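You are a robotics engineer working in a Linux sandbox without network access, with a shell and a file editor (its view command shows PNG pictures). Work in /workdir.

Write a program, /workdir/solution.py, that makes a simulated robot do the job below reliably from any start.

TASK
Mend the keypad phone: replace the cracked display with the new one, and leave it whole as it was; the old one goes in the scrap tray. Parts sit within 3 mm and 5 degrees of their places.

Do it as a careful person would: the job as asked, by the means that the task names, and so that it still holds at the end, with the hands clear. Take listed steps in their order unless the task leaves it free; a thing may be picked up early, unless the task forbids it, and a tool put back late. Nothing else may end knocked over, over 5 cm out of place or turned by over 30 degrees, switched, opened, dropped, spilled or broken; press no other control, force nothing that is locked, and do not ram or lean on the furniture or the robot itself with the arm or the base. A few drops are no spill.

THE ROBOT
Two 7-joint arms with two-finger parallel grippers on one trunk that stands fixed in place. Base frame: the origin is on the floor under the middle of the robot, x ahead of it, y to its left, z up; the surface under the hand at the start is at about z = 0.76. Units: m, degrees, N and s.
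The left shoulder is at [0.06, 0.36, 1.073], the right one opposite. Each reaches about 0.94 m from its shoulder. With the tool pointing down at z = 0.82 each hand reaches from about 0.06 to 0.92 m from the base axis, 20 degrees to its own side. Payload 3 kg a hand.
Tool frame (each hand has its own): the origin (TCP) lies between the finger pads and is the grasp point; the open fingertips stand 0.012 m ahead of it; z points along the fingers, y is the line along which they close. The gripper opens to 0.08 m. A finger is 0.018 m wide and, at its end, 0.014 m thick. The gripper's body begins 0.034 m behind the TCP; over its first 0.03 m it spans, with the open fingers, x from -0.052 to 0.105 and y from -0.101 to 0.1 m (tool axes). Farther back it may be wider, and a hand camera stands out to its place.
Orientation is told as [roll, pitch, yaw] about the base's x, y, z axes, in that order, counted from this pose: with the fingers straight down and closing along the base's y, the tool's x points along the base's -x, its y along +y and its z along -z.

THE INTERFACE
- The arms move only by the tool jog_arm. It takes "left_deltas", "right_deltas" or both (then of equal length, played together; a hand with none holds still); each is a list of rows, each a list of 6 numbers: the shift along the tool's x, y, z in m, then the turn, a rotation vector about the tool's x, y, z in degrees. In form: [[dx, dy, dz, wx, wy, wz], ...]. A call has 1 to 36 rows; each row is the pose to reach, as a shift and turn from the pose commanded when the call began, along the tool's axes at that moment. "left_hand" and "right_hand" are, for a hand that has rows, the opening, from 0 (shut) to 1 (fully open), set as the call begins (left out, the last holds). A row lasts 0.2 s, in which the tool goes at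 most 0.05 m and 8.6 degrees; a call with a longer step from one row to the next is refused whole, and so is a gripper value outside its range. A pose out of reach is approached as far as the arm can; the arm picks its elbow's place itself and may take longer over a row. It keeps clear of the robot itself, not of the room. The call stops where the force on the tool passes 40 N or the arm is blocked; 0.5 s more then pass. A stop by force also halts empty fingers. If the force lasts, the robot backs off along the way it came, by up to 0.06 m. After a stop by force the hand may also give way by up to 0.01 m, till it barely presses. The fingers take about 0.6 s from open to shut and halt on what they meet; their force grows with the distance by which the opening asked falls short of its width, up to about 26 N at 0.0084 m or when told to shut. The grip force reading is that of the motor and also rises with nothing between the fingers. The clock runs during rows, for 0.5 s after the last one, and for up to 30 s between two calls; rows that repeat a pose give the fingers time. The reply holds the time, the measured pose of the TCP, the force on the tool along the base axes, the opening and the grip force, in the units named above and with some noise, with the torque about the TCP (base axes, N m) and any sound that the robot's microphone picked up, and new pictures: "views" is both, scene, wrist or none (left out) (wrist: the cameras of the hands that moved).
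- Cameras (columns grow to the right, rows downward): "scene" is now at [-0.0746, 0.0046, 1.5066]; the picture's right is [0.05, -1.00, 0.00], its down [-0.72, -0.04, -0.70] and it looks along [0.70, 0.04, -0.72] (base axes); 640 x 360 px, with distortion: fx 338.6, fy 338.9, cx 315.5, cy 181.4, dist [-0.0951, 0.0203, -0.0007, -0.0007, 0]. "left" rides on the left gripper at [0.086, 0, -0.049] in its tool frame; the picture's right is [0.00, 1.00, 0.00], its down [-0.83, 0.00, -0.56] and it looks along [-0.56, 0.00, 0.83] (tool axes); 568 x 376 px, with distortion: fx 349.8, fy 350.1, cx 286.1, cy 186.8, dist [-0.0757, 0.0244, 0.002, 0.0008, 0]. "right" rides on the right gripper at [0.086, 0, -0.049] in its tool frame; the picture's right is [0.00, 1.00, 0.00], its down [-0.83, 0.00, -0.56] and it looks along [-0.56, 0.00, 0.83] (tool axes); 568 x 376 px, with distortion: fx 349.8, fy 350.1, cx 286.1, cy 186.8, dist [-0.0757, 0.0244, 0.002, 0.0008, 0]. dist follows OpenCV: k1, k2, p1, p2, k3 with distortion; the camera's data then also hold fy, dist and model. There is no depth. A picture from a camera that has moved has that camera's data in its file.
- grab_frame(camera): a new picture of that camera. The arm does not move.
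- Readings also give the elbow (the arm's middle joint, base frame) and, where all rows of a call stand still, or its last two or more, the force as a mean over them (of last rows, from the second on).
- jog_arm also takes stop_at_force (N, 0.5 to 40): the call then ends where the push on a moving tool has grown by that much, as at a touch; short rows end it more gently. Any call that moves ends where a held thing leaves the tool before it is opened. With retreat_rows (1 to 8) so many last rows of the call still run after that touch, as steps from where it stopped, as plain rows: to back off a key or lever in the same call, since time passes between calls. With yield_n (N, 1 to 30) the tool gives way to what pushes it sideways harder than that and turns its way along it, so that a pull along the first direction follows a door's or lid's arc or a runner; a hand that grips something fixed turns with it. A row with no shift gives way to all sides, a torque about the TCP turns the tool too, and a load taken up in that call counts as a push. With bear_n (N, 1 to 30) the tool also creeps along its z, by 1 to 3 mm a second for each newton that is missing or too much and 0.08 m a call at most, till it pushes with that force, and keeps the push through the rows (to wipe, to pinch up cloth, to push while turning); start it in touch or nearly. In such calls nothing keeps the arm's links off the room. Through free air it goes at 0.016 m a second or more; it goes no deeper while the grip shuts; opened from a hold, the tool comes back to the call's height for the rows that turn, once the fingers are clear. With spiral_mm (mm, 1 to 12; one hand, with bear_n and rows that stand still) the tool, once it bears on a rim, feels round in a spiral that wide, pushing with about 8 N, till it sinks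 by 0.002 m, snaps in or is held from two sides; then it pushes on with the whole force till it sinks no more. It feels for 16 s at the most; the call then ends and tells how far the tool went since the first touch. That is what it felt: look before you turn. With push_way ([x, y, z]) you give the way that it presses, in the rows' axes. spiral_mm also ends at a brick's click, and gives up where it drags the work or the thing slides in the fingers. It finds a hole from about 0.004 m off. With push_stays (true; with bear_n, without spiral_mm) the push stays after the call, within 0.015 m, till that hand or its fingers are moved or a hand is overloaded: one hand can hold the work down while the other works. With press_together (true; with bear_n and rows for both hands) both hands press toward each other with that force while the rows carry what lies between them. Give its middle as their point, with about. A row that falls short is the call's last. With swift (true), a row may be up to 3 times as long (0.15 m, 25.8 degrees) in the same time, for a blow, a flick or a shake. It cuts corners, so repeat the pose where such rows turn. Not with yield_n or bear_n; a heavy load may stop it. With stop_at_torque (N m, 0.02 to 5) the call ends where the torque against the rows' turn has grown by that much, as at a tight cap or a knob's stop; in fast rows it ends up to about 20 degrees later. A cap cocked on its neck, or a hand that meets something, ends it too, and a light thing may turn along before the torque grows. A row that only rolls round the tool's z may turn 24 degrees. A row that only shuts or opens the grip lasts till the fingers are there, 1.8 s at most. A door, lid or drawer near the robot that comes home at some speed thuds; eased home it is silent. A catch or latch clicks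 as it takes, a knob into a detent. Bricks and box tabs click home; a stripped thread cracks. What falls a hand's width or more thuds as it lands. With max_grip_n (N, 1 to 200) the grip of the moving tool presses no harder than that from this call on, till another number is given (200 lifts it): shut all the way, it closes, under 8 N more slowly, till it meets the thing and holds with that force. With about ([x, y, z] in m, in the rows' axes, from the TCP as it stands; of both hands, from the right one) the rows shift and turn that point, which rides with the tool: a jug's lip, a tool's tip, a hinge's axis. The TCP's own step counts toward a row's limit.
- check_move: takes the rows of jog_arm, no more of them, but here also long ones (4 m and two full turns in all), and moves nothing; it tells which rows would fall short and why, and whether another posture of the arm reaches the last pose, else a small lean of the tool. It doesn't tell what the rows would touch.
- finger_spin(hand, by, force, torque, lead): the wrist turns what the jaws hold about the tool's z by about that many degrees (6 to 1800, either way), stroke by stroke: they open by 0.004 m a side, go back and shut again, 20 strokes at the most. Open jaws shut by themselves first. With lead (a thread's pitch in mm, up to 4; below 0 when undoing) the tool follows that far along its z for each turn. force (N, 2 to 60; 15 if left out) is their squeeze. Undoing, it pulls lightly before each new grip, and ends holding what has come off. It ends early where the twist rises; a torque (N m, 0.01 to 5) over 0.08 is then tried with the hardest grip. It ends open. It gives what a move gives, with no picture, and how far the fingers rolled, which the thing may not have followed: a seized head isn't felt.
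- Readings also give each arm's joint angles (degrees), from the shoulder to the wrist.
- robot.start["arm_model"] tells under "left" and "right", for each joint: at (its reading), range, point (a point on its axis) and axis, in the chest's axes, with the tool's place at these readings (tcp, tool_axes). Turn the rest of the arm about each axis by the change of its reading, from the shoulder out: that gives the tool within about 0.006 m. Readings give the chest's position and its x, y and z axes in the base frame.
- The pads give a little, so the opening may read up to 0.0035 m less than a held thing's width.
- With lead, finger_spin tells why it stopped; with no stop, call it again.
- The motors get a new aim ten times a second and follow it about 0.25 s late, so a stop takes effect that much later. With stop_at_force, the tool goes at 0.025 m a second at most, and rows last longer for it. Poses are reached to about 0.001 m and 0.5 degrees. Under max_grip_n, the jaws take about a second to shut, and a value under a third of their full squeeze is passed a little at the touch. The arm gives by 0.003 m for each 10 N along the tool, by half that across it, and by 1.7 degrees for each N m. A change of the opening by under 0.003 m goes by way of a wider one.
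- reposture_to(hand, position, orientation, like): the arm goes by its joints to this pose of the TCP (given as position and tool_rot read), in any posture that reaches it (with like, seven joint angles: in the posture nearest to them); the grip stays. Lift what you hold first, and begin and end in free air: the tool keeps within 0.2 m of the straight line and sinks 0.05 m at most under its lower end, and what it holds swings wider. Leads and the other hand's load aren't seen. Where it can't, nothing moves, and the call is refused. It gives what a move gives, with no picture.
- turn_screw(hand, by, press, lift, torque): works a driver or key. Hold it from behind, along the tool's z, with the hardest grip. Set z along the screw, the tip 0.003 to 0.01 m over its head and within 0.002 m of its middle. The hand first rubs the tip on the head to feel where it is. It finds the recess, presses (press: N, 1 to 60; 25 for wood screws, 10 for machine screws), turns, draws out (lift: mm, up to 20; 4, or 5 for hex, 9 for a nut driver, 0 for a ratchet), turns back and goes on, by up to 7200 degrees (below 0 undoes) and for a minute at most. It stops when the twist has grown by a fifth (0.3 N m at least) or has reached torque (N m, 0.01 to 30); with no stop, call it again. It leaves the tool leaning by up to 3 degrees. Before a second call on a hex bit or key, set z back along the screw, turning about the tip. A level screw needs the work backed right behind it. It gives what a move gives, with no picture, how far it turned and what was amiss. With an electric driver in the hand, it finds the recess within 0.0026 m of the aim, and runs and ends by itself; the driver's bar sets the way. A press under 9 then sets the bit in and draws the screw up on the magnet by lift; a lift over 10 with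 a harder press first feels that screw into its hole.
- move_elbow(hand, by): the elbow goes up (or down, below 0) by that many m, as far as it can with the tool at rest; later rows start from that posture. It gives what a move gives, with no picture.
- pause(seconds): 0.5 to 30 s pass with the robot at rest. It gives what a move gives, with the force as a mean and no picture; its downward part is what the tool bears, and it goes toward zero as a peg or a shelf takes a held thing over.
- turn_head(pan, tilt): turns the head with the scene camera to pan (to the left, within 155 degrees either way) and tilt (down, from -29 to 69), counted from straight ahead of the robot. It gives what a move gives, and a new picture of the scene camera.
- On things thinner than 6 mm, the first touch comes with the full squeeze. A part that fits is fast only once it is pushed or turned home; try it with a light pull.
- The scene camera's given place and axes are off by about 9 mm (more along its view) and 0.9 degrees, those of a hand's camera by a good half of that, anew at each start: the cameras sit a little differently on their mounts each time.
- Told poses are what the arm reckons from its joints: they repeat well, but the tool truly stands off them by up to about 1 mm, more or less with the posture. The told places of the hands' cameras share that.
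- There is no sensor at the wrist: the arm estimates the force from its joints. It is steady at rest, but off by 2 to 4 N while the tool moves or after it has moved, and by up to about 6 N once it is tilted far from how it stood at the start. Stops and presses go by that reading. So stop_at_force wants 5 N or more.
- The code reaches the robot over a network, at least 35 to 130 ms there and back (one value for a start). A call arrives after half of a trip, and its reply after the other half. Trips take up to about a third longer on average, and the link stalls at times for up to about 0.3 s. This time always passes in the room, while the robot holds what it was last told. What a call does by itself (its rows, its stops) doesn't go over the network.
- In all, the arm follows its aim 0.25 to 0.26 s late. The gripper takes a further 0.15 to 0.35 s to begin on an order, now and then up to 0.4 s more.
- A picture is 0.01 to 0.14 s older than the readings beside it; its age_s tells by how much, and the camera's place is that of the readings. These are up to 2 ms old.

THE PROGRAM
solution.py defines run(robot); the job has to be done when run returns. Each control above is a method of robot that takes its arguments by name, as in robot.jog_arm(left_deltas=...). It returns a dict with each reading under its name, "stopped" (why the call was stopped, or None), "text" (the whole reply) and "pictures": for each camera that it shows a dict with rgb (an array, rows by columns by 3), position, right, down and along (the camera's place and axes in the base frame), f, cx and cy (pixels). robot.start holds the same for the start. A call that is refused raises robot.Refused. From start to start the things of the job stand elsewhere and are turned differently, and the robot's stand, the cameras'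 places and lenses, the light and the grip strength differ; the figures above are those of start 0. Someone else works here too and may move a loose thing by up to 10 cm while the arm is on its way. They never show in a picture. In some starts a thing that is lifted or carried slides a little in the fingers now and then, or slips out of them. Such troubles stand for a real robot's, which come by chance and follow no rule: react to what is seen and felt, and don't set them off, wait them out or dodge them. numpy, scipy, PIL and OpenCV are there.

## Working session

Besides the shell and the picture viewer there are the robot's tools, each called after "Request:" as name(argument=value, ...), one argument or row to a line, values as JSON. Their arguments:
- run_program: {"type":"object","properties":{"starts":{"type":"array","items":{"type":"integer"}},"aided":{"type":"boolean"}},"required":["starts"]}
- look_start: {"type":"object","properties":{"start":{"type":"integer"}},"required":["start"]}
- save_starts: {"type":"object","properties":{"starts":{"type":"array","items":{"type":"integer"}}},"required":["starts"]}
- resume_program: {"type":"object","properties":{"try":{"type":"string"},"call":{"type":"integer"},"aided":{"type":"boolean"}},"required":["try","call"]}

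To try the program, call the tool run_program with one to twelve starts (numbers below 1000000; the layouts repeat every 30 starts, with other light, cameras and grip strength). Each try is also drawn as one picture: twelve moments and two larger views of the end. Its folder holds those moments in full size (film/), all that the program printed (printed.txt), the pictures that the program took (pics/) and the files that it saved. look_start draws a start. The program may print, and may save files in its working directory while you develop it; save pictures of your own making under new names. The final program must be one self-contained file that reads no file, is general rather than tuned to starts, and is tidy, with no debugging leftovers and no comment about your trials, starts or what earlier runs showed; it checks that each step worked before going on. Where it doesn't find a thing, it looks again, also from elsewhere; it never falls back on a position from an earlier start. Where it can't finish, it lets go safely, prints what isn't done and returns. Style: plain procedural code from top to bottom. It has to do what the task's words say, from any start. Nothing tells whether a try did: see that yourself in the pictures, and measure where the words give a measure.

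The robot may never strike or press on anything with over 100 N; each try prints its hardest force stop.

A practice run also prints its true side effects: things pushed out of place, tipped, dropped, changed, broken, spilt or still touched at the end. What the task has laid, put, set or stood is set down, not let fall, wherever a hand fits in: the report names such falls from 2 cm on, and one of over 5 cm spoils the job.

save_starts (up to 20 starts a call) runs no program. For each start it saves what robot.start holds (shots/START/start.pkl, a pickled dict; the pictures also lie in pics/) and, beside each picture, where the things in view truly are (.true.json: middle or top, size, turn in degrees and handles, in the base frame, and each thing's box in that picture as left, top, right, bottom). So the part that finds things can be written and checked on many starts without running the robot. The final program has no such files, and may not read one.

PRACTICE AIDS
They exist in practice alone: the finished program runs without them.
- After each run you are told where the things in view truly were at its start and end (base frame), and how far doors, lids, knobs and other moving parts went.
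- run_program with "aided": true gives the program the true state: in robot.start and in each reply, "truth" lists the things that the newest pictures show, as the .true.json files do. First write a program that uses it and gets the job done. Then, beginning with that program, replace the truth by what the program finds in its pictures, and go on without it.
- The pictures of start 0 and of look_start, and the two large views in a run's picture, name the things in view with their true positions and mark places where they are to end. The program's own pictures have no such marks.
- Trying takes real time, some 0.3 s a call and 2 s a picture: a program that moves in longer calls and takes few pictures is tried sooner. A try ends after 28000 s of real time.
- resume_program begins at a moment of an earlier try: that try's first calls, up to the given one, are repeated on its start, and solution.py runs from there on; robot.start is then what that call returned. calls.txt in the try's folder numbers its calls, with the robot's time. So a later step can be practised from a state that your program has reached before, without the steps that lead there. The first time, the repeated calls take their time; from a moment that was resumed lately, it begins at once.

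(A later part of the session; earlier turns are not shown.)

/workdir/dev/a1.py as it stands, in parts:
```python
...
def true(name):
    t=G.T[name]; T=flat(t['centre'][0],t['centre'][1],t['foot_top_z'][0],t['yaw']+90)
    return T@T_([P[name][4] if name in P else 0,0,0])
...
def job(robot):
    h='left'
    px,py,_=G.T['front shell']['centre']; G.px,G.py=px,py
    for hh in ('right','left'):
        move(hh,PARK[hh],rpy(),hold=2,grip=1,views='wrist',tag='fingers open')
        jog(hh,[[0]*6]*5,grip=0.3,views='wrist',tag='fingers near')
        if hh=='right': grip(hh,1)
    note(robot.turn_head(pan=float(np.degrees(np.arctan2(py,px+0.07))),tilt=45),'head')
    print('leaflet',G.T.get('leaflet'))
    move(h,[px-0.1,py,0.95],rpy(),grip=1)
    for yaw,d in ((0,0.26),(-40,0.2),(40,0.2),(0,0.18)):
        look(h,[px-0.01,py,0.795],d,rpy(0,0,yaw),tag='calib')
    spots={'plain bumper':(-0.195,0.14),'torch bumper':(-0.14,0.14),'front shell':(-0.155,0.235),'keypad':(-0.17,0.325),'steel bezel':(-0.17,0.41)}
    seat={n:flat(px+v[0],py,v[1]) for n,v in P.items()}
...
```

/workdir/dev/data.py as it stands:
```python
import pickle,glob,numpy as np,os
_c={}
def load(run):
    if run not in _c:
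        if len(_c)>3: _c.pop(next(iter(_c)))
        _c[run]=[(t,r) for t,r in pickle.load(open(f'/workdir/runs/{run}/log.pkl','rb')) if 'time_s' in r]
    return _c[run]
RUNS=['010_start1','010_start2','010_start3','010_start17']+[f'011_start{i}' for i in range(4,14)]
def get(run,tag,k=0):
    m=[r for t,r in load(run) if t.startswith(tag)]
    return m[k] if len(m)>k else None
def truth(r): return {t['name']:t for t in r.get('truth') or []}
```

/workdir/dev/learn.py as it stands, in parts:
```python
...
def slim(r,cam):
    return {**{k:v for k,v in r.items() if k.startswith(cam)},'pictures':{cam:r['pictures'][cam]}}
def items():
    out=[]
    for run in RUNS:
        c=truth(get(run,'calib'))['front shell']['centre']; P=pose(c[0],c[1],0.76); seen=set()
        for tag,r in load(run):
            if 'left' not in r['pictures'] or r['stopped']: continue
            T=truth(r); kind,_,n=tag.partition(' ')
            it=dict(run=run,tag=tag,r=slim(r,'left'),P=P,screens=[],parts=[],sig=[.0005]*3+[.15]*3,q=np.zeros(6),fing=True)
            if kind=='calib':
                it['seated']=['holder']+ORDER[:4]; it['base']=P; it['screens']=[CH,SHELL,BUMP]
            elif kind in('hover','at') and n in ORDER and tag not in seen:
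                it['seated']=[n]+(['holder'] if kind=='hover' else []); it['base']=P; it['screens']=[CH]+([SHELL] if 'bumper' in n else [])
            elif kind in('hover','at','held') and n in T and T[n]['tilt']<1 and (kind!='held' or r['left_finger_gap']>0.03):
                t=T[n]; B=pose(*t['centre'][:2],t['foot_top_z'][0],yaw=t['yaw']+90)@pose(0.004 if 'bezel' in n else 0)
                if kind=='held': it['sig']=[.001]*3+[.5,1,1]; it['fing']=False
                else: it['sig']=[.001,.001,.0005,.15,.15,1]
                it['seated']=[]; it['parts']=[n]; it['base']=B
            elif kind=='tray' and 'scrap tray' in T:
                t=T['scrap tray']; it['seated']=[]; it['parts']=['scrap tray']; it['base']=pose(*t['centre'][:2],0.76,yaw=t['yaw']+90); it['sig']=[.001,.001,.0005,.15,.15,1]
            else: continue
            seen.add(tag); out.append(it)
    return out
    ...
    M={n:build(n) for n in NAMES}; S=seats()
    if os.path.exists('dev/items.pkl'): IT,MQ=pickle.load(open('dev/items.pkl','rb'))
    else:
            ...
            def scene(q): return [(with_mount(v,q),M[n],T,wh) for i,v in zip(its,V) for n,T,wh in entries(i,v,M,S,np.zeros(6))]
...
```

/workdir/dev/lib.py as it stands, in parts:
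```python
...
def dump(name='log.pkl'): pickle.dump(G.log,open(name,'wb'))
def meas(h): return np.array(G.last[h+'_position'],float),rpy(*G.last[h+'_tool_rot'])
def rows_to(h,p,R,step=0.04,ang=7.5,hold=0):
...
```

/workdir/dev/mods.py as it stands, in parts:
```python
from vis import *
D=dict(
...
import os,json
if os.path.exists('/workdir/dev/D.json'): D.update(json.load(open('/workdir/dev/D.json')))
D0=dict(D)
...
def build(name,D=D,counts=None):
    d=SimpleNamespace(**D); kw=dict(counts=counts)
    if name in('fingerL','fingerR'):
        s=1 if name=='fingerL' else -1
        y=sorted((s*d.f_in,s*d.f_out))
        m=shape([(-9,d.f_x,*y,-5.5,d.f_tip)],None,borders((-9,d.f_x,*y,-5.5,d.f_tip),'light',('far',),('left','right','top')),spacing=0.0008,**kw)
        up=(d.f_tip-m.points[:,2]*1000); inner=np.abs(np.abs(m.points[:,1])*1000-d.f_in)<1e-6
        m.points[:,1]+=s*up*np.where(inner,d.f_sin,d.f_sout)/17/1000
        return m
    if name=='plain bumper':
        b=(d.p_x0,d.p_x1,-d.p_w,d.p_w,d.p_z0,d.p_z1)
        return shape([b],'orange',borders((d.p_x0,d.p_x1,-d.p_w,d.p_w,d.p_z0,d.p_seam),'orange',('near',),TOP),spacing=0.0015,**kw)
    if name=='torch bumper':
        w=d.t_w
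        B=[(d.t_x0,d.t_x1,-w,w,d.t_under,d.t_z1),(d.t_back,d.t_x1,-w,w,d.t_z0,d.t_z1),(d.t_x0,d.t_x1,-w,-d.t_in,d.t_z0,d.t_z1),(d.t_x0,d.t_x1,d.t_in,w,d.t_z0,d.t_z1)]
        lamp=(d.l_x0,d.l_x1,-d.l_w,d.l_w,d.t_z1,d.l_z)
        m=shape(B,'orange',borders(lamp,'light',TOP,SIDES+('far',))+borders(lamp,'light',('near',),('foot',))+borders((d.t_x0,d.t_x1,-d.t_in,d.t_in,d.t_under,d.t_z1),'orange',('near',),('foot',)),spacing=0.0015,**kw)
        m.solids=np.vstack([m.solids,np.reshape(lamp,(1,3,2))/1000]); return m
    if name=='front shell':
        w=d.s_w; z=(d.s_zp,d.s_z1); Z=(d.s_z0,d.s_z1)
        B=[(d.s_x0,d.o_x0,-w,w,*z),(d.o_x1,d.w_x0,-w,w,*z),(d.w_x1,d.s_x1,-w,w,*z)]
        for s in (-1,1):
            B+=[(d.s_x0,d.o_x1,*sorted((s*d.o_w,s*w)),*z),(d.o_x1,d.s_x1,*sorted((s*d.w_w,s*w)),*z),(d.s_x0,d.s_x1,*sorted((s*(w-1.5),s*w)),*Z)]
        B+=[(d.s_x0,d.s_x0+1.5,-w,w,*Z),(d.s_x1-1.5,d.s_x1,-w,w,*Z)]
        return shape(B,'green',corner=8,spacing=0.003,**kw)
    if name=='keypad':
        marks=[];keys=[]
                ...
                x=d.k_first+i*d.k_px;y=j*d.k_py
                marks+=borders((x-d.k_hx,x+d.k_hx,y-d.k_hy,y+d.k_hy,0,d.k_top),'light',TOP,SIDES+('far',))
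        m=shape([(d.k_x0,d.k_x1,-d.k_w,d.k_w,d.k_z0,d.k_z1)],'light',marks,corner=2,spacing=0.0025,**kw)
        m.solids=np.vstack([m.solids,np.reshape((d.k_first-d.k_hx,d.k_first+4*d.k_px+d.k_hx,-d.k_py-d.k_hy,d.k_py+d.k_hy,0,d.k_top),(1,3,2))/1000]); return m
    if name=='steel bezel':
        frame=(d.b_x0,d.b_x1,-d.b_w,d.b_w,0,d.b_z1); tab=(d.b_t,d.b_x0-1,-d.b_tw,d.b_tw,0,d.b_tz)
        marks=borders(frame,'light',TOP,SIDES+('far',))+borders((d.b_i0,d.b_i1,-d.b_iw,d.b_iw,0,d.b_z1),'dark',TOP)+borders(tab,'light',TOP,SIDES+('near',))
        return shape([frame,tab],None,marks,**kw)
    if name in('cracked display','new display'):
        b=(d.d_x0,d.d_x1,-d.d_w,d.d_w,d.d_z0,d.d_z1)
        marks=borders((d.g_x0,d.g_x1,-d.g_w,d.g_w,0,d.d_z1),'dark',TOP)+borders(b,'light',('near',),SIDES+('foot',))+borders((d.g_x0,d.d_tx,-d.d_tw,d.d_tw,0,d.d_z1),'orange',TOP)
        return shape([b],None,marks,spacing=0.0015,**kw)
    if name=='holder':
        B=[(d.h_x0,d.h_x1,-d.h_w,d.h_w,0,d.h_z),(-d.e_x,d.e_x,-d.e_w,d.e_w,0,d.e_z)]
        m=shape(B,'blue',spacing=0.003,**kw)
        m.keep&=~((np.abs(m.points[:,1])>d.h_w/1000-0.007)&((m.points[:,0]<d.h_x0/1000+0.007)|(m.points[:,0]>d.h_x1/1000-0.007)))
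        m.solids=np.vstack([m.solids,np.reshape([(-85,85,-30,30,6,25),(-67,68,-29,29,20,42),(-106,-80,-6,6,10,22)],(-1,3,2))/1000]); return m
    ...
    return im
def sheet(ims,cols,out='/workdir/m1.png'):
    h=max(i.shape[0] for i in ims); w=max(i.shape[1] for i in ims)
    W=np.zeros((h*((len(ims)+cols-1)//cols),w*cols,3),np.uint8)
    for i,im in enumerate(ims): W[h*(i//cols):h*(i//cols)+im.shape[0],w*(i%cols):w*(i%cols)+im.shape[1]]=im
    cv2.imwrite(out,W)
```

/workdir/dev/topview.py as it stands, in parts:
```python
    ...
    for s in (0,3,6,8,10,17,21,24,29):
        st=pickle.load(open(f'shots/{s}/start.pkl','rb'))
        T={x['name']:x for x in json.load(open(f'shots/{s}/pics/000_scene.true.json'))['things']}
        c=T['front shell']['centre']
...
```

```bash
cd /workdir && cp dev/vis.py dev/vis_learn.py && sed -i 's/^from vis import \*/from vis_learn import */' dev/mods.py && cat > dev/vis.py <<'E'
"""Replaces the cracked display of a keypad phone.

The left hand takes the phone apart from the top down and lays the parts on bare bench, puts the
cracked display in the scrap tray, fits the new one and puts the parts back in reverse order. The
right hand helps where the left one does not reach. Things are found, on the bench and between the
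fingers, by laying models of their edges on the pictures of the hand cameras.

Lengths are in metres (those of the shapes in mm) and angles in degrees. A thing's own axes start
in the middle of its foot: x runs along the phone toward the torch, y across it, z up.
"""
from itertools import product
from types import SimpleNamespace

import cv2
import numpy as np
from numpy.linalg import inv, norm
from scipy.spatial.transform import Rotation

# ------------------------------------------------------------------ poses


def pose(x=0.0, y=0.0, z=0.0, roll=0.0, pitch=0.0, yaw=0.0):
    """A 4 x 4 pose from a place and turns about x, y and z."""
    matrix = np.eye(4)
    matrix[:3, :3] = Rotation.from_euler("xyz", [roll, pitch, yaw], degrees=True).as_matrix()
    matrix[:3, 3] = x, y, z
    return matrix


def angles(place):
    """Roll, pitch and yaw of a pose."""
    return Rotation.from_matrix(place[:3, :3]).as_euler("xyz", degrees=True)


def tilt(place):
    return np.degrees(np.arccos(np.clip(place[2, 2], -1, 1)))


def shifted(place, x=0.0, y=0.0, z=0.0):
    """The pose moved along the base's axes."""
    return pose(x, y, z) @ place


def apply(place, points):
    return np.asarray(points) @ place[:3, :3].T + place[:3, 3]


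def change(start, end):
    """The shift and the rotation vector that lead from one pose to another, in the first one's axes."""
    step = inv(start) @ end
    return np.r_[step[:3, 3], Rotation.from_matrix(step[:3, :3]).as_rotvec(degrees=True)]


def between(start, end, part):
    step, partly = change(start, end) * part, np.eye(4)
    partly[:3, 3], partly[:3, :3] = step[:3], Rotation.from_rotvec(step[3:], degrees=True).as_matrix()
    return start @ partly


def apart(one, other):
    return norm(one[:3, 3] - other[:3, 3])


def span(half, step):
    """Evenly spaced numbers from -half to half."""
    count = int(round(half / step))
    return np.arange(-count, count + 1) * step


def grid(*axes):
    return np.stack(np.meshgrid(*axes, indexing="ij"), -1).reshape(-1, len(axes))


DOWN = pose(pitch=180)  # the tool with its fingers straight down

# ------------------------------------------------------------------ shapes

# Mixes of red, green and blue in which a surface stands out from what lies beside it.
COLOURS = {"light": (0, 0.5, 0.5), "dark": (0, -0.5, -0.5), "orange": (0.7, 0, -0.7),
           "green": (-0.8, 1.6, -0.8), "blue": (-0.6, 0, 0.6), "red": (0.8, -0.4, -0.4)}
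MIXES = np.array(list(COLOURS.values()), np.float32)
FACES = {"near": (0, 0), "far": (0, 1), "right": (1, 0), "left": (1, 1), "foot": (2, 0), "top": (2, 1)}
ALL = " ".join(FACES)


def borders(box, colour, faces=ALL, sides=ALL, outline=False):
    """Edges round some faces of a box (x0, x1, y0, y1, z0, z1).

    An outline edge counts only where the shape is seen against its background.
    """
    box = np.reshape(box, (3, 2)) / 1000
    edges = []
    for face, side in product(faces.split(), sides.split()):
        (axis, end), (side_axis, side_end) = FACES[face], FACES[side]
        if side_axis != axis:
            ends = box.T.copy()
            ends[:, axis], ends[:, side_axis] = box[axis, end], box[side_axis, side_end]
            normal, outward = np.eye(3)[axis] * (2 * end - 1), np.eye(3)[side_axis] * (2 * side_end - 1)
            edges.append((*ends, normal, outward, list(COLOURS).index(colour), outline))
    return edges


def shape(outlined=(), colour=None, plain=(), marks=(), rounding=0.0, spacing=2.0):
    """A thing made of boxes, with points along the outline of some of them and along its marks."""
    edges = list(marks) + [edge for box in outlined for edge in borders(box, colour, outline=True)]
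    rows = []
    for start, end, *rest in edges:
        length = 1000 * norm(end - start)
        usable = length - 2 * rounding if rest[-1] else length
        for distance in np.linspace(-usable / 2, usable / 2, max(int(usable / spacing), 0) + 2)[1:-1]:
            rows.append((start + (0.5 + distance / length) * (end - start), *rest))
    points, normals, outwards, mixes, outlines = map(np.array, zip(*rows))
    solids = np.reshape([*outlined, *plain], (-1, 3, 2)) / 1000
    return SimpleNamespace(points=points, normals=normals, outwards=outwards, mixes=mixes, outlines=outlines,
                           solids=solids, low=solids[:, :, 0].min(0), high=solids[:, :, 1].max(0))


def both_sides(x0, x1, y0, y1, z0, z1):
    return [(x0, x1, y0, y1, z0, z1), (x0, x1, -y1, -y0, z0, z1)]


def make_shapes():
    shapes = {}
    shapes["holder"] = shape(
        [(-86, 84.6, -42.2, 42.2, 0, 8.7), (-11.5, 11.5, -64.8, 64.8, 0, 2.3)], "blue",
        plain=[(-82, 82, -30, 30, 8, 24), (-64, 64, -25.5, 25.5, 20, 31.7), (-104, -80, -5, 5, 10, 21)],
        rounding=6, spacing=3)

    shapes["plain bumper"] = shape(
        [(-5.5, 5.5, -29.3, 29.3, 14.8, 16.4), (-5.5, -3.5, -29.3, 29.3, 0, 16.4),
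         *both_sides(-5.5, 5.5, 27.7, 29.3, 0, 16.4)], "orange",
        marks=borders((-5.5, 5.5, -29.3, 29.3, 0, 14.2), "orange", "near", "top"), spacing=1.5)

    lamp = (-2.8, 4.1, -11.9, 11.9, 16.4, 18.7)
    shapes["torch bumper"] = shape(
        [(-6.9, 6.9, -29.4, 29.4, 14.8, 16.4), (4.9, 6.9, -29.4, 29.4, 0, 16.4),
         *both_sides(-6.9, 6.9, 27.8, 29.4, 0, 16.4)], "orange", plain=[lamp],
        marks=borders(lamp, "light", "top", "left right far") + borders(lamp, "light", "near", "foot")
        + borders((-6.9, 6.9, -27.8, 27.8, 14.8, 16.4), "orange", "near", "foot"), spacing=1.5)

    shapes["front shell"] = shape(
        [(-64.6, -55, -26.8, 26.8, 7.5, 10.5), (-4.2, 2.2, -26.8, 26.8, 7.5, 10.5),
         (49.1, 64.6, -26.8, 26.8, 7.5, 10.5), (-64.6, -63, -26.8, 26.8, 0, 10.5), (63, 64.6, -26.8, 26.8, 0, 10.5),
         *both_sides(-64.6, 2.2, 21, 26.8, 7.5, 10.5), *both_sides(-4.2, 64.6, 17.9, 26.8, 7.5, 10.5),
         *both_sides(-64.6, 64.6, 25.3, 26.8, 0, 10.5)], "green", rounding=8, spacing=3)

    keys = [(x - 4.8, x + 4.8, y - 6, y + 6, 0, 9.5) for x, y in grid(np.arange(5) * 9.71 - 20, span(13.4, 13.4))]
    shapes["keypad"] = shape(
        [(-27.1, 27.1, -21.7, 21.7, 0, 2.4)], "light", plain=[(-24.8, 23.6, -19.4, 19.4, 0, 9.5)],
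        marks=[edge for key in keys for edge in borders(key, "light", "top", "left right far")],
        rounding=2, spacing=2.5)

    frame, tab = (-27.7, 27.7, -21.8, 21.8, 0, 4.1), (-36.2, -28.7, -12.1, 12.1, 0, 0.3)
    shapes["bezel"] = shape(
        plain=[tab, (-27.7, -23.3, -21.8, 21.8, 0, 4.1), (22.4, 27.7, -21.8, 21.8, 0, 4.1),
               *both_sides(-27.7, 27.7, 17, 21.8, 3.4, 4.1)],
        marks=borders(frame, "light", "top", "left right far") + borders(tab, "light", "top", "left right near")
        + borders((-23.3, 22.4, -17, 17, 0, 4.1), "dark", "top"))

    body = (-26.1, 26.1, -19.7, 19.7, 0, 4.8)
    shapes["cracked display"] = shapes["new display"] = shape(
        plain=[body], marks=borders((-25.5, 25.2, -19.3, 19.3, 0, 4.8), "dark", "top")
        + borders(body, "light", "near", "left right foot")
        + borders((-25.5, -21.9, -5.5, 5.5, 0, 4.8), "orange", "top"), spacing=1.5)

    shapes["tray"] = shape(
        [(-49.6, 49.6, -54.8, 54.8, 0, 4), (-49.6, -47, -54.8, 54.8, 0, 19), (47, 49.6, -54.8, 54.8, 0, 19),
         *both_sides(-49.6, 49.6, 52, 54.8, 0, 19)], "red", rounding=11, spacing=4)
    return shapes


SHAPES = make_shapes()


def fingertips(gap):
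    """The white stripes on the fingertips, in the tool's axes."""
    stripes = both_sides(-9, 9.1, 500 * gap + 9.4, 500 * gap + 14.3, -5.5, 9.9)
    return shape(plain=stripes, spacing=0.8,
                 marks=[edge for stripe in stripes for edge in borders(stripe, "light", "far", "left right top")])


def fingers(gap):
    """The solid parts of the fingers, in the tool's axes."""
    return np.reshape(both_sides(-9.5, 9.5, 500 * gap + 1.5, 500 * gap + 15, -40, 10)
                      + both_sides(-9.5, 9.5, 500 * gap + 8, 500 * gap + 30, -40, -6), (-1, 3, 2)) / 1000


def crossing(eye, points, solids):
    """Where the ray from the eye through each point first meets a solid: 1 at the point, inf if never."""
    reach = (solids - eye[:, None]).T[..., None] / ((points - eye).T[:, None] + 1e-12)
    enter, leave = np.minimum(*reach).max(0), np.maximum(*reach).min(0)
    return np.where((enter < leave) & (leave > 0), enter, np.inf).min(0)


# ------------------------------------------------------------------ pictures


def make_view(picture, camera, screens=()):
    """A picture with its camera's pose and the solids, as (place, boxes), that may hide things in it."""
    return SimpleNamespace(image=cv2.GaussianBlur(picture["rgb"].astype(np.float32), (0, 0), 0.7),
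                           lens=[float(picture[key]) for key in ("f", "fy", "cx", "cy")],
                           dist=[float(k) for k in picture["dist"]], camera=camera, screens=list(screens), maps={})


def told_camera(picture):
    camera = np.eye(4)
    camera[:3] = np.column_stack([picture[key] for key in ("right", "down", "along", "position")])
    return camera


def project(view, x, y, z):
    """Column and row of points that are given along the camera's axes."""
    (fx, fy, cx, cy), (k1, k2, p1, p2, k3) = view.lens, view.dist
    z = np.maximum(z, 0.005)
    x, y = x / z, y / z
    r2 = np.minimum(x * x + y * y, 2)
    scale = 1 + r2 * (k1 + r2 * (k2 + r2 * k3)) + 2 * (p1 * y + p2 * x)
    return fx * (x * scale + p2 * r2) + cx, fy * (y * scale + p1 * r2) + cy


def pixels(view, place, points):
    """Where the points of a thing at this place lie in the picture."""
    return np.stack(project(view, *np.moveaxis(apply(inv(view.camera) @ place, points), -1, 0)), -1)


def sample(image, spots):
    spots = spots.astype(np.float32)
    return cv2.remap(image, spots[..., 0], spots[..., 1], cv2.INTER_LINEAR, borderMode=cv2.BORDER_REPLICATE)


def in_sight(view, place, points):
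    """Which points are in the picture and not hidden."""
    spots = pixels(view, place, points)
    seen = ((spots > 3) & (spots < np.array(view.image.shape[1::-1]) - 4)).all(1)
    for screen, solids in view.screens:
        to_screen = inv(screen)
        seen &= crossing((to_screen @ view.camera)[:3, 3], apply(to_screen @ place, points), solids) > 1
    return seen


def facing(view, model, place):
    """Indices of the points whose edges the thing itself shows to the camera."""
    eye = (inv(place) @ view.camera)[:3, 3]
    to_eye = eye - model.points
    index = np.flatnonzero(((to_eye * model.normals).sum(1) > 0)
                           & ~(model.outlines & ((to_eye * model.outwards).sum(1) > 0)))
    outlines = model.outlines[index]
    outside = model.points[index] + 0.0004 * (model.normals[index] + model.outwards[index] * outlines[:, None])
    meets = crossing(eye, outside, model.solids)
    return index[np.where(outlines, np.isinf(meets), meets > 1)]


def edge_pixels(view, model, place, index):
    """The pixels of some of a model's points, and the way out of their faces in the picture."""
    spots = pixels(view, place, model.points[index])
    ahead = model.points[index] + 0.0005 * np.cross(model.normals[index], model.outwards[index])
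    along = pixels(view, place, ahead) - spots
    return spots, along[:, ::-1] * (-1, 1) / (norm(along, axis=1, keepdims=True) + 1e-9)


def nearest_edges(view, mixes, spots, outs, window):
    """How far outward a matching edge lies from each spot (px), and how clear it is (0 to 1)."""
    if len(spots) == 0:
        return np.zeros(0), np.zeros(0)
    steps = span(window + 1, 0.5)
    lines = spots[:, None] + steps[:, None] * outs[:, None]
    aside = (outs[:, ::-1] * (-1, 1))[:, None]
    colours = sum(sample(view.image, lines + shift * aside) for shift in (-1.5, 0, 1.5)) / 3
    profile = np.einsum("nsc,nc->ns", colours, MIXES[mixes])
    fall = profile[:, :-2] - profile[:, 2:]
    before, here, after = fall[:, :-2], fall[:, 1:-1], fall[:, 2:]
    peak = (here > 1) & (here >= before) & (here > after)
    offsets = peak * (steps[2:-2] + 0.25 * (after - before) / np.maximum(2 * here - before - after, 1e-6))
    clear = peak * here / (np.abs(here) + 6)
    best = np.arange(len(spots)), np.argmax(clear * np.exp(-0.5 * (offsets / window) ** 2), 1)
    return offsets[best], clear[best]


def align(scene, spread, windows=(5, 4, 3, 2, 2)):
    """Finds the numbers, each within about its spread of 0, that lay the models' edges on the pictures'.

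    scene(numbers) lists (view, model, place). Also gives, for each of these, the share of its
    points that met an edge.
    """
    spread = np.array(spread, float)
    guess, units = np.zeros(len(spread)), np.eye(len(spread))
    for window in windows:
        nudged = [scene((guess + 0.01 * unit) * spread) for unit in units]
        found, counts = [], []
        for k, (view, model, place) in enumerate(scene(guess * spread)):
            shown = facing(view, model, place)
            index = shown[in_sight(view, place, model.points[shown])]
            spots, outs = edge_pixels(view, model, place, index)
            slope = [((pixels(other[k][0], other[k][2], model.points[index]) - spots) * outs).sum(1) / 0.01
                     for other in nudged]
            found.append((*nearest_edges(view, model.mixes[index], spots, outs, window), np.transpose(slope)))
            counts.append(max(len(index), len(shown) / 2, 20))
        miss, clear, slope = map(np.concatenate, zip(*found))
        step = np.zeros(len(guess))
        for width in (window, window / 2, window / 4, window / 4):
            trust = clear / (1 + ((miss - slope @ step) / width) ** 2) ** 2
            step = np.linalg.solve(slope.T * trust @ slope + units, slope.T @ (trust * miss) - guess)
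        guess += step
    shares = [np.sum(np.minimum(2 * clear, 1) * np.exp(-0.5 * (miss - slope @ step) ** 2)) / count
              for (miss, clear, slope), count in zip(found, counts)]
    return guess * spread, shares


def edge_maps(view, mix, slack):
    """For each of 16 directions, how clearly the colour falls off that way within slack pixels."""
    if (mix, slack) not in view.maps:
        level = view.image @ MIXES[mix]
        across, down = (cv2.Sobel(level, cv2.CV_32F, *order, scale=-1 / 8) for order in ((1, 0), (0, 1)))
        steep = np.hypot(across, down) + 1e-6
        clear = 255 * steep ** 2 / (steep ** 2 + 16)
        disc = cv2.getStructuringElement(cv2.MORPH_ELLIPSE, (2 * slack + 1,) * 2)
        maps = np.zeros((16, *level.shape), np.uint8)
        for k, way in enumerate(np.arange(16) * np.pi / 8):
            agree = np.clip((float(np.cos(way)) * across + float(np.sin(way)) * down) / steep * 7 - 5.8, 0, 1)
            near = cv2.GaussianBlur(cv2.dilate(clear * agree, disc), (0, 0), slack / 2)
            maps[k, 1:-1, 1:-1] = near[1:-1, 1:-1]
        view.maps[mix, slack] = maps
    return view.maps[mix, slack]


def likely_places(view, model, middles, turns, slack, count):
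    """Tries every turn at every place and gives the poses that match best, the best one first."""
    mixes = np.unique(model.mixes)
    maps = np.concatenate([edge_maps(view, mix, slack) for mix in mixes])
    height, width = maps.shape[1:]
    to_camera = inv(view.camera)
    tiles = np.unique(((middles - middles.min(0)) // (0.08, 0.08, 0.06)) @ (10000, 100, 1), return_inverse=True)[1]
    found = []
    for tile in (middles[tiles == k] for k in range(tiles.max() + 1)):
        origins = apply(to_camera, tile).astype(np.float32)
        for turn in turns:
            place = shifted(turn, *tile.mean(0))
            index = facing(view, model, place)
            if len(index) < 10:
                continue
            index = index[np.linspace(0, len(index) - 1, min(len(index), 64)).astype(int)]
            outs = edge_pixels(view, model, place, index)[1]
            ways = np.round(np.arctan2(outs[:, 1], outs[:, 0]) * 8 / np.pi).astype(int) % 16
            offsets = (model.points[index] @ (to_camera @ turn)[:3, :3].T).astype(np.float32)
            columns, rows = project(view, *(origins.T[:, :, None] + offsets.T[:, None]))
            scores = maps[16 * np.searchsorted(mixes, model.mixes[index]) + ways,
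                          np.clip(rows + 0.5, 0, height - 1).astype(int),
                          np.clip(columns + 0.5, 0, width - 1).astype(int)].mean(1)
            found.append((scores.max(), shifted(turn, *tile[scores.argmax()])))
    places = []
    for _, place in sorted(found, key=lambda entry: -entry[0]):
        if all(apart(place, other) > 0.004 or norm(change(place, other)[3:]) > 16 for other in places):
            places.append(place)
            if len(places) == count:
                break
    return places


def best_fit(view, model, places, spread):
    """Fits the model from each of these poses. Gives (share, pose) for each, the best one first."""
    fits = []
    for place in places:
        numbers, shares = align(lambda numbers: [(view, model, place @ pose(*numbers))], spread)
        fits.append((shares[0], place @ pose(*numbers)))
    return sorted(fits, key=lambda fit: -fit[0])


def shows_cracks(view, place):
    """Whether thin white lines cross the glass of the display at this place."""
    xs, ys = span(0.018, 0.0004), span(0.015, 0.0004)
    points = grid(xs, ys, [0.0048])
    glass = sample(view.image[..., 1], pixels(view, place, points).reshape(len(xs), len(ys), 2))
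    lines = cv2.morphologyEx(glass, cv2.MORPH_TOPHAT, np.ones((9, 9))).ravel() > 20
    seen = in_sight(view, place, points)
    return lines[seen].sum() > 0.04 * seen.sum()


E
cat > dev/draw.py <<'E'
from vis import *
def draw(view,items,sc=2,crop=None,flip=True,text=''):
    im=cv2.resize(np.clip(view.image,0,255).astype(np.uint8)[...,::-1].copy(),None,fx=sc,fy=sc,interpolation=cv2.INTER_CUBIC)
    for m,T in items:
        idx=facing(view,m,T); idx=idx[in_sight(view,T,m.points[idx])]
        sp,out=edge_pixels(view,m,T,idx); miss,w=nearest_edges(view,m.mixes[idx],sp,out,2)
        for s,e,ww in zip(sp,miss,w):
            p=(s+0.5)*sc-0.5
            cv2.circle(im,tuple(np.round(p*16).astype(int)),16,(0,255,0) if ww>0.3 and abs(e)<1 else (0,255,255) if ww>0.3 else (255,0,255),-1,cv2.LINE_AA,4)
    if flip: im=np.ascontiguousarray(im[::-1,::-1])
    if crop: im=np.ascontiguousarray(im[int(crop[1]*sc):int(crop[3]*sc),int(crop[0]*sc):int(crop[2]*sc)])
    cv2.putText(im,text,(3,im.shape[0]-6),0,0.5,(0,255,255),1)
    return im
def sheet(ims,cols,out='/workdir/m1.png'):
    h=max(i.shape[0] for i in ims); w=max(i.shape[1] for i in ims)
    W=np.zeros((h*((len(ims)+cols-1)//cols),w*cols,3),np.uint8)
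    for i,im in enumerate(ims): W[h*(i//cols):h*(i//cols)+im.shape[0],w*(i%cols):w*(i%cols)+im.shape[1]]=im
    cv2.imwrite(out,W)
def tool_pose(r,h): return pose(*r[h+'_position'],*r[h+'_tool_rot'])@DOWN
NOM=pose(0.086,0,-0.0489,-34.2,0,90)
np.set_printoptions(suppress=True,precision=2,linewidth=200)
E
cat > dev/t5.py <<'E'
import sys; sys.path.insert(0,'/workdir/dev')
from data import *; from draw import *
import time,json
IT,MQ=pickle.load(open('dev/items.pkl','rb')); del IT
for run in RUNS:
  for h,k in (('right',0),('left',1)):
    rs=[get(run,'fingers open',k),get(run,'fingers near',k)]; t=time.time()
    V=[make_view(r['pictures'][h],NOM) for r in rs]; F=[fingertips(r[h+'_finger_gap']) for r in rs]
    shifts=grid(span(.015,.001),span(.015,.001),span(.028,.002))@NOM[:3,:3].T
    best=None
    for v,f in zip(V,F):
      for p in likely_places(v,f,shifts,[pose()],3,2):
        q,sh=align(lambda q:[(v,f,NOM@inv(pose(*q))@inv(NOM)@p) for v,f in zip(V,F)],[.005]*3+[.5]*3)
        if best is None or sum(sh)>sum(best[0]): best=(sh,inv(p)@NOM@pose(*q))
    C=best[1]; T=NOM@pose(*MQ[run]); E=C@inv(T)
    print(run,h,np.round(best[0],2),round(time.time()-t,1),*([ 'err tcp',E[:3,3]*1000,'ang',angles(E),'far',(apply(E,[-0.05,0,0.16])-[-0.05,0,0.16])*1000] if h=='left' else [change(NOM,C)[:3]*1000]))
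for s in range(30):
    st=pickle.load(open(f'shots/{s}/start.pkl','rb')); p=st['pictures']['scene']; v=make_view(p,told_camera(p)); t=time.time()
    T={x['name']:x for x in json.load(open(f'shots/{s}/pics/000_scene.true.json'))['things']}
    P=likely_places(v,SHAPES['holder'],grid(np.arange(.5,.95,.004),np.arange(-.4,.55,.004),[.76]),[pose()],1,4)
    fits=best_fit(v,SHAPES['holder'],P,[.01,.01,.005,.5,.5,2])
    print(s,[(round(a,2),np.round((b[:2,3]-T['front shell']['centre'][:2])*1000).tolist()) for a,b in fits[:3]] if 'front shell' in T else 'hidden',round(time.time()-t,1))
E
python3 dev/t5.py | sed 's/np.float64//g'
```

```text
010_start1 right [0.96 0.91] 0.2 [1.2  0.7  5.73]
010_start1 left [0.96 0.53] 0.2 err tcp [-0.03  0.02 -0.09] ang [0.1  0.12 0.07] far [ 0.29 -0.32  0.02]
010_start2 right [0.73 0.87] 0.2 [ 0.93 -4.51  4.29]
010_start2 left [0.95 0.82] 0.2 err tcp [ 0.05 -0.02 -0.11] ang [-0.03 -0.14 -0.07] far [-0.34  0.12 -0.24]
010_start3 right [0.93 0.87] 0.2 [5.31 0.87 1.21]
010_start3 left [0.98 0.54] 0.2 err tcp [-0.04  0.04 -0.08] ang [0.12 0.38 0.08] far [ 1.02 -0.35  0.25]
010_start17 right [0.96 0.69] 0.2 [-1.51 -0.77 12.71]
010_start17 left [0.95 0.71] 0.2 err tcp [-0.08 -0.03 -0.09] ang [-0.03 -0.05 -0.05] far [-0.22  0.11 -0.13]
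011_start4 right [0.97 0.96] 0.2 [ 4.01 -2.5   0.13]
011_start4 left [0.94 0.76] 0.2 err tcp [-0.03  0.   -0.07] ang [-0.03  0.4   0.01] far [1.1  0.09 0.28]
011_start5 right [0.96 0.88] 0.2 [ 4.2  -0.48  8.71]
011_start5 left [0.77 0.71] 0.2 err tcp [ 0.02  0.05 -0.19] ang [-0.02 -0.08  0.1 ] far [-0.2   0.02 -0.26]
011_start6 right [0.97 0.83] 0.2 [0.26 1.58 4.95]
011_start6 left [0.86 0.81] 0.2 err tcp [-0.09  0.01  0.42] ang [0.43 0.63 0.  ] far [ 1.67 -1.18  0.96]
011_start7 right [0.97 0.92] 0.2 [ 0.09 -2.2  -0.01]
011_start7 left [0.82 0.73] 0.2 err tcp [ 0.01  0.05 -0.12] ang [-0.01  0.    0.  ] far [ 0.02  0.07 -0.12]
011_start8 right [0.96 0.94] 0.2 [-0.96 -0.15  1.97]
011_start8 left [0.98 0.83] 0.2 err tcp [-0.04  0.01 -0.01] ang [-0.03  0.3  -0.01] far [0.81 0.1  0.25]
011_start9 right [0.94 0.94] 0.2 [ 0.48  0.61 -1.29]
011_start9 left [0.79 0.77] 0.2 err tcp [ 0.04  0.01 -0.05] ang [-0.06 -0.14 -0.09] far [-0.35  0.27 -0.18]
011_start10 right [0.9  0.93] 0.2 [ 1.38 -0.71 11.08]
011_start10 left [0.96 0.84] 0.2 err tcp [-0.09 -0.02  0.03] ang [-0.04  0.36 -0.02] far [0.92 0.12 0.34]
011_start11 right [0.95 0.86] 0.2 [ 0.08  3.63 -3.68]
011_start11 left [0.76 0.75] 0.2 err tcp [ 0.05  0.   -0.07] ang [-0.16 -0.07 -0.1 ] far [-0.15  0.53 -0.13]
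011_start12 right [0.94 0.91] 0.2 [-1.4  -1.32  3.91]
011_start12 left [0.83 0.76] 0.2 err tcp [-0.05 -0.02  0.45] ang [ 0.21  1.2  -0.18] far [ 3.32 -0.47  1.47]
011_start13 right [0.95 0.97] 0.2 [3.89 1.04 2.35]
011_start13 left [0.94 0.72] 0.2 err tcp [-0.03 -0.   -0.03] ang [ 0.07 -0.06  0.01] far [-0.21 -0.22 -0.09]
0 [((0.93), [-17.0, 3.0]), ((0.93), [-14.0, 4.0]), ((0.93), [-14.0, 4.0])] 0.1
1 [((0.94), [-34.0, -1.0]), ((0.94), [-27.0, -1.0]), ((0.54), [53.0, -0.0])] 0.1
2 [((0.8), [-7.0, -12.0]), ((0.79), [-6.0, -12.0]), ((0.48), [-3.0, -80.0])] 0.1
3 [((0.9), [6.0, 12.0]), ((0.88), [10.0, 12.0]), ((0.53), [86.0, 12.0])] 0.1
4 [((0.82), [17.0, 6.0]), ((0.8), [20.0, 7.0]), ((0.45), [101.0, 6.0])] 0.1
5 [((0.92), [2.0, 8.0]), ((0.91), [4.0, 8.0]), ((0.53), [85.0, 8.0])] 0.1
6 [((0.9), [11.0, -7.0]), ((0.47), [50.0, -8.0]), ((0.41), [17.0, -77.0])] 0.1
7 [((0.93), [-3.0, 0.0]), ((0.93), [-2.0, 0.0]), ((0.53), [74.0, 1.0])] 0.1
8 [((0.87), [-15.0, -10.0]), ((0.87), [-15.0, -9.0]), ((0.5), [66.0, -10.0])] 0.1
9 [((0.86), [22.0, -11.0]), ((0.85), [23.0, -11.0]), ((0.49), [107.0, -12.0])] 0.1
10 [((0.85), [8.0, -3.0]), ((0.82), [12.0, -3.0]), ((0.48), [91.0, -3.0])] 0.1
11 [((0.71), [33.0, -9.0]), ((0.7), [34.0, -9.0]), ((0.43), [115.0, -9.0])] 0.1
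12 [((0.88), [-5.0, -2.0]), ((0.88), [-4.0, -2.0]), ((0.5), [76.0, -2.0])] 0.1
13 [((0.89), [-0.0, 1.0]), ((0.51), [82.0, 1.0]), ((0.39), [5.0, -68.0])] 0.1
14 [((0.94), [-22.0, 1.0]), ((0.93), [-19.0, 2.0]), ((0.37), [-21.0, 79.0])] 0.1
15 [((0.93), [4.0, -6.0]), ((0.93), [6.0, -6.0]), ((0.54), [86.0, -5.0])] 0.1
16 [((0.95), [-5.0, 7.0]), ((0.94), [-5.0, 7.0]), ((0.53), [75.0, 9.0])] 0.1
17 [((0.93), [-29.0, -2.0]), ((0.91), [-23.0, -2.0]), ((0.39), [-27.0, 71.0])] 0.1
18 [((0.83), [-1.0, 4.0]), ((0.82), [0.0, 4.0]), ((0.8), [-1.0, 3.0])] 0.1
19 [((0.76), [-3.0, -17.0]), ((0.75), [-2.0, -17.0]), ((0.41), [78.0, -17.0])] 0.1
20 [((0.82), [1.0, -2.0]), ((0.47), [84.0, -3.0]), ((0.43), [3.0, -71.0])] 0.1
21 [((0.94), [-21.0, -19.0]), ((0.94), [-21.0, -19.0]), ((0.94), [-18.0, -18.0])] 0.1
22 [((0.95), [-2.0, 16.0]), ((0.95), [-1.0, 16.0]), ((0.52), [77.0, 17.0])] 0.1
23 [((0.94), [-20.0, 12.0]), ((0.94), [-21.0, 12.0]), ((0.93), [-17.0, 13.0])] 0.1
24 [((0.89), [-25.0, 5.0]), ((0.88), [-23.0, 5.0]), ((0.52), [51.0, 5.0])] 0.1
25 [((0.95), [-4.0, -2.0]), ((0.53), [70.0, -2.0]), ((0.52), [-35.0, -2.0])] 0.1
26 [((0.93), [-4.0, 29.0]), ((0.49), [30.0, 29.0]), ((0.38), [70.0, 107.0])] 0.1
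27 [((0.84), [17.0, -9.0]), ((0.81), [24.0, -8.0]), ((0.43), [106.0, -9.0])] 0.1
28 [((0.87), [-11.0, -6.0]), ((0.53), [68.0, -6.0]), ((0.38), [-10.0, -74.0])] 0.1
29 [((0.97), [9.0, 15.0]), ((0.96), [13.0, 16.0]), ((0.39), [127.0, -291.0])] 0.1
```

```bash
cd /workdir && grep -h "stopped\|leaves\|left the" runs/011_start*/printed.txt | sed 's/.*gap//' | cut -c1-260 | sort | uniq -c | sort -rn | head; python3 - <<'E'
import sys; sys.path.insert(0,'/workdir/dev')
from data import *
S=set()
for run in RUNS:
    for t,r in load(run):
        if r['stopped']: S.add(r['stopped'][:330])
for s in list(S)[:12]: print(s); print()
E
grep -h "!!! lies\|!!! LOST" runs/011_start*/printed.txt | cut -c1-220; grep -h "down \|press" runs/011_start13/printed.txt | cut -c1-200
```

```text
      1  0.0586 43.4 stopped in row 3 (left hand): the force on the tool passed its limit at 40 N (the readings are from after the stop); the commanded pose is now the measured one ['stops so far: 1, the hardest at 40 N']
      1  0.0585 42.2 stopped in row 4 (left hand): the force on the tool passed its limit at 40 N (the readings are from after the stop); the commanded pose is now the measured one ['heard: pop', 'stops so far: 1, the hardest at 40 N']
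      1  0.0584 41.1 stopped in row 4 (left hand): the force on the tool passed its limit at 40 N (the readings are from after the stop); the commanded pose is now the measured one ['heard: snap', 'stops so far: 1, the hardest at 40 N']
      1  0.0 33.8 stopped in row 9 (left hand): the held thing left the tool; the commanded pose is now the measured one 
      1  0.0 33.8 stopped in row 1 (left hand): the held thing left the tool; the commanded pose is now the measured one 
      1  0.0 32.5 stopped in row 8 (left hand): the held thing left the tool; the commanded pose is now the measured one 
      1  0.0 28.3 stopped in row 6 (left hand): the held thing left the tool; the commanded pose is now the measured one 
      1  0.0 25.1 stopped in row 5 (left hand): the held thing left the tool; the commanded pose is now the measured one 
stopped in row 6 (left hand): the held thing left the tool; the commanded pose is now the measured one

stopped in row 6 (left hand): the force on the tool changed by as much as was asked; the commanded pose now lies on the row's line, as far along as the tool got

stopped in row 7 (right hand): the force on the tool changed by as much as was asked; the commanded pose now lies on the row's line, as far along as the tool got

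stopped in row 12 (left hand): the force on the tool changed by as much as was asked; the commanded pose now lies on the row's line, as far along as the tool got

stopped in row 15 (left hand): the force on the tool changed by as much as was asked; the commanded pose now lies on the row's line, as far along as the tool got

stopped in row 2 (left hand): the force on the tool changed by as much as was asked; the commanded pose now lies on the row's line, as far along as the tool got

stopped in row 9 (left hand): the force on the tool changed by as much as was asked; the commanded pose now lies on the row's line, as far along as the tool got

stopped in row 8 (left hand): the held thing left the tool; the commanded pose is now the measured one

stopped in row 11 (left hand): the force on the tool changed by as much as was asked; the commanded pose now lies on the row's line, as far along as the tool got

stopped in row 1 (left hand): the held thing left the tool; the commanded pose is now the measured one

stopped in row 5 (left hand): the force on the tool changed by as much as was asked; the commanded pose now lies on the row's line, as far along as the tool got

stopped in row 7 (left hand): the force on the tool changed by as much as was asked; the commanded pose now lies on the row's line, as far along as the tool got

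!!! LOST steel bezel 117.9 {'name': 'steel bezel', 'centre': [0.567, 0.554, 0.762], 'size': [0.044, 0.064, 0.004], 'yaw': -90.0, 'tilt': 0, 'foot_top_z': [0.76, 0.764]}
!!! lies {'name': 'steel bezel', 'centre': [0.567, 0.557, 0.762], 'size': [0.044, 0.064, 0.004], 'yaw': -89.0, 'tilt': 0, 'foot_top_z': [0.76, 0.764]}
!!! LOST steel bezel 184.7 {'name': 'steel bezel', 'centre': [0.573, 0.395, 0.769], 'size': [0.044, 0.064, 0.004], 'yaw': -83.0, 'tilt': 14, 'foot_top_z': [0.76, 0.778]}
!!! lies {'name': 'steel bezel', 'centre': [0.573, 0.395, 0.769], 'size': [0.044, 0.064, 0.004], 'yaw': -83.0, 'tilt': 14, 'foot_top_z': [0.76, 0.778]}
    if G.last[h+'_finger_gap']<0.03: print('!!! LOST',name,G.last['time_s'],t); raise Lost()
!!! LOST steel bezel 117.0 {'name': 'steel bezel', 'centre': [0.585, 0.41, 0.773], 'size': [0.044, 0.064, 0.004], 'yaw': -90.0, 'tilt': 0, 'foot_top_z': [0.77, 0.775]}
!!! lies {'name': 'steel bezel', 'centre': [0.585, 0.41, 0.773], 'size': [0.044, 0.064, 0.004], 'yaw': -90.0, 'tilt': 0, 'foot_top_z': [0.77, 0.775]}
!!! LOST steel bezel 118.6 {'name': 'steel bezel', 'centre': [0.687, 0.196, 0.776], 'size': [0.044, 0.064, 0.004], 'yaw': -90.0, 'tilt': 27, 'foot_top_z': [0.76, 0.793]}
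!!! lies {'name': 'steel bezel', 'centre': [0.687, 0.196, 0.776], 'size': [0.044, 0.064, 0.004], 'yaw': -90.0, 'tilt': 27, 'foot_top_z': [0.76, 0.793]}
    if G.last[h+'_finger_gap']<0.03: print('!!! LOST',name,G.last['time_s'],t); raise Lost()
!!! LOST steel bezel 115.8 {'name': 'steel bezel', 'centre': [0.607, 0.095, 0.762], 'size': [0.044, 0.064, 0.004], 'yaw': -90.0, 'tilt': 0, 'foot_top_z': [0.76, 0.764]}
!!! lies {'name': 'steel bezel', 'centre': [0.607, 0.095, 0.762], 'size': [0.044, 0.064, 0.004], 'yaw': -90.0, 'tilt': 0, 'foot_top_z': [0.76, 0.764]}
!!! LOST steel bezel 130.9 {'name': 'steel bezel', 'centre': [0.58, 0.352, 0.773], 'size': [0.044, 0.064, 0.004], 'yaw': -90.0, 'tilt': 0, 'foot_top_z': [0.77, 0.775]}
!!! lies {'name': 'steel bezel', 'centre': [0.58, 0.352, 0.773], 'size': [0.044, 0.064, 0.004], 'yaw': -90.0, 'tilt': 0, 'foot_top_z': [0.77, 0.775]}
!!! LOST torch bumper 53.3 {'name': 'torch bumper', 'centre': [0.599, 0.334, 0.77], 'size': [0.059, 0.014, 0.02], 'yaw': -91.0, 'tilt': 0, 'foot_top_z': [0.76, 0.779]}
!!! lies {'name': 'torch bumper', 'centre': [0.599, 0.334, 0.77], 'size': [0.059, 0.014, 0.02], 'yaw': -91.0, 'tilt': 0, 'foot_top_z': [0.76, 0.779]}
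!!! LOST steel bezel 190.6 {'name': 'steel bezel', 'centre': [0.568, 0.603, 0.762], 'size': [0.044, 0.064, 0.004], 'yaw': -90.0, 'tilt': 0, 'foot_top_z': [0.76, 0.764]}
!!! lies {'name': 'steel bezel', 'centre': [0.568, 0.603, 0.762], 'size': [0.044, 0.064, 0.004], 'yaw': -90.0, 'tilt': 0, 'foot_top_z': [0.76, 0.764]}
down plain bumper t35.4 [0.595 0.285 0.774] at [0.5946, 0.285, 0.7774] [-0.2, -0.2, 0.1] F [0.0, -1.4, 1.3] gap 0.0585 31.7 TOUCH 
down torch bumper t54.7 [0.6487 0.285  0.7746] at [0.6489, 0.2853, 0.7796] [-0.1, -6.1, -0.1] F [-1.7, -1.1, 0.6] gap 0.0585 31.8 TOUCH 
down front shell t73.9 [0.635  0.38   0.7698] at [0.6355, 0.3793, 0.7738] [0.0, 0.0, -0.1] F [-0.7, -0.7, 1.2] gap 0.0534 32.5 TOUCH 
down keypad t93.4 [0.62   0.47   0.7705] at [0.6201, 0.4702, 0.7747] [-0.1, -0.2, -0.2] F [-1.0, -1.1, -0.3] gap 0.0431 32.4 TOUCH 
down steel bezel t116.6 [0.62  0.555 0.769] at [0.6201, 0.5547, 0.7732] [0.0, -0.1, 0.0] F [0.0, 0.8, 1.6] gap 0.0428 31.9 TOUCH 
down cracked display t139.1 [ 0.676  -0.116   0.7743] at [0.6765, -0.1157, 0.7784] [-0.1, 0.0, -31.0] F [-0.8, 0.1, 1.7] gap 0.0388 31.9 TOUCH 
down new display t157.2 [0.816 0.145 0.801] at [0.816, 0.1443, 0.8052] [0.2, -0.2, -0.1] F [-0.1, -1.8, 0.8] gap 0.0388 32.2 TOUCH 
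press t158.8 [0.816  0.145  0.8022] at [0.8159, 0.1442, 0.8049] [0.0, -0.3, -0.1] F [-1.7, -0.4, 3.9] gap 0.0388 32.4  
down steel bezel t182.9 [0.816 0.145 0.801] at [0.8163, 0.1449, 0.805] [-0.1, 0.1, 0.0] F [0.6, -0.5, 2.7] gap 0.0428 31.7 TOUCH 
press t184.5 [0.816  0.1451 0.802 ] at [0.8166, 0.1448, 0.8049] [-0.1, 0.1, 0.0] F [-1.2, -0.8, 7.9] gap 0.0428 32.0  
down keypad t207.7 [0.76   0.145  0.8012] at [0.7597, 0.1446, 0.806] [0.1, -0.3, 0.1] F [-1.0, -0.7, 1.3] gap 0.0429 32.7 TOUCH 
press t209.3 [0.7599 0.145  0.803 ] at [0.7597, 0.1446, 0.8059] [-0.1, -0.1, 0.0] F [-4.6, 1.1, 7.8] gap 0.0429 32.1  
down front shell t229.8 [0.79  0.145 0.799] at [0.7902, 0.1447, 0.8031] [0.2, -0.1, 0.2] F [-0.4, -0.9, -0.7] gap 0.0532 31.9 TOUCH ['heard: snap']
press t231.3 [0.7901 0.145  0.8001] at [0.7902, 0.1447, 0.8031] [0.2, -0.1, 0.2] F [-1.9, -0.1, 3.1] gap 0.0532 31.7  
down plain bumper t253.4 [0.727 0.145 0.799] at [0.727, 0.1446, 0.8022] [0.2, 0.1, 0.0] F [-0.3, -0.6, 2.0] gap 0.0585 31.5 TOUCH ['heard: snap']
press t255.2 [0.728  0.145  0.7992] at [0.727, 0.1446, 0.8022] [0.2, 0.1, 0.0] F [-7.1, 1.3, 8.0] gap 0.0585 31.7  
down torch bumper t274.6 [0.8507 0.145  0.7996] at [0.8499, 0.1448, 0.8038] [0.0, -5.9, 0.0] F [-6.3, 1.6, 3.1] gap 0.0585 32.0 TOUCH ['heard: snap']
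press t276.4 [0.8498 0.145  0.8008] at [0.8491, 0.1447, 0.8036] [0.0, -5.9, 0.0] F [-8.3, 0.1, 4.5] gap 0.0585 31.9  
```

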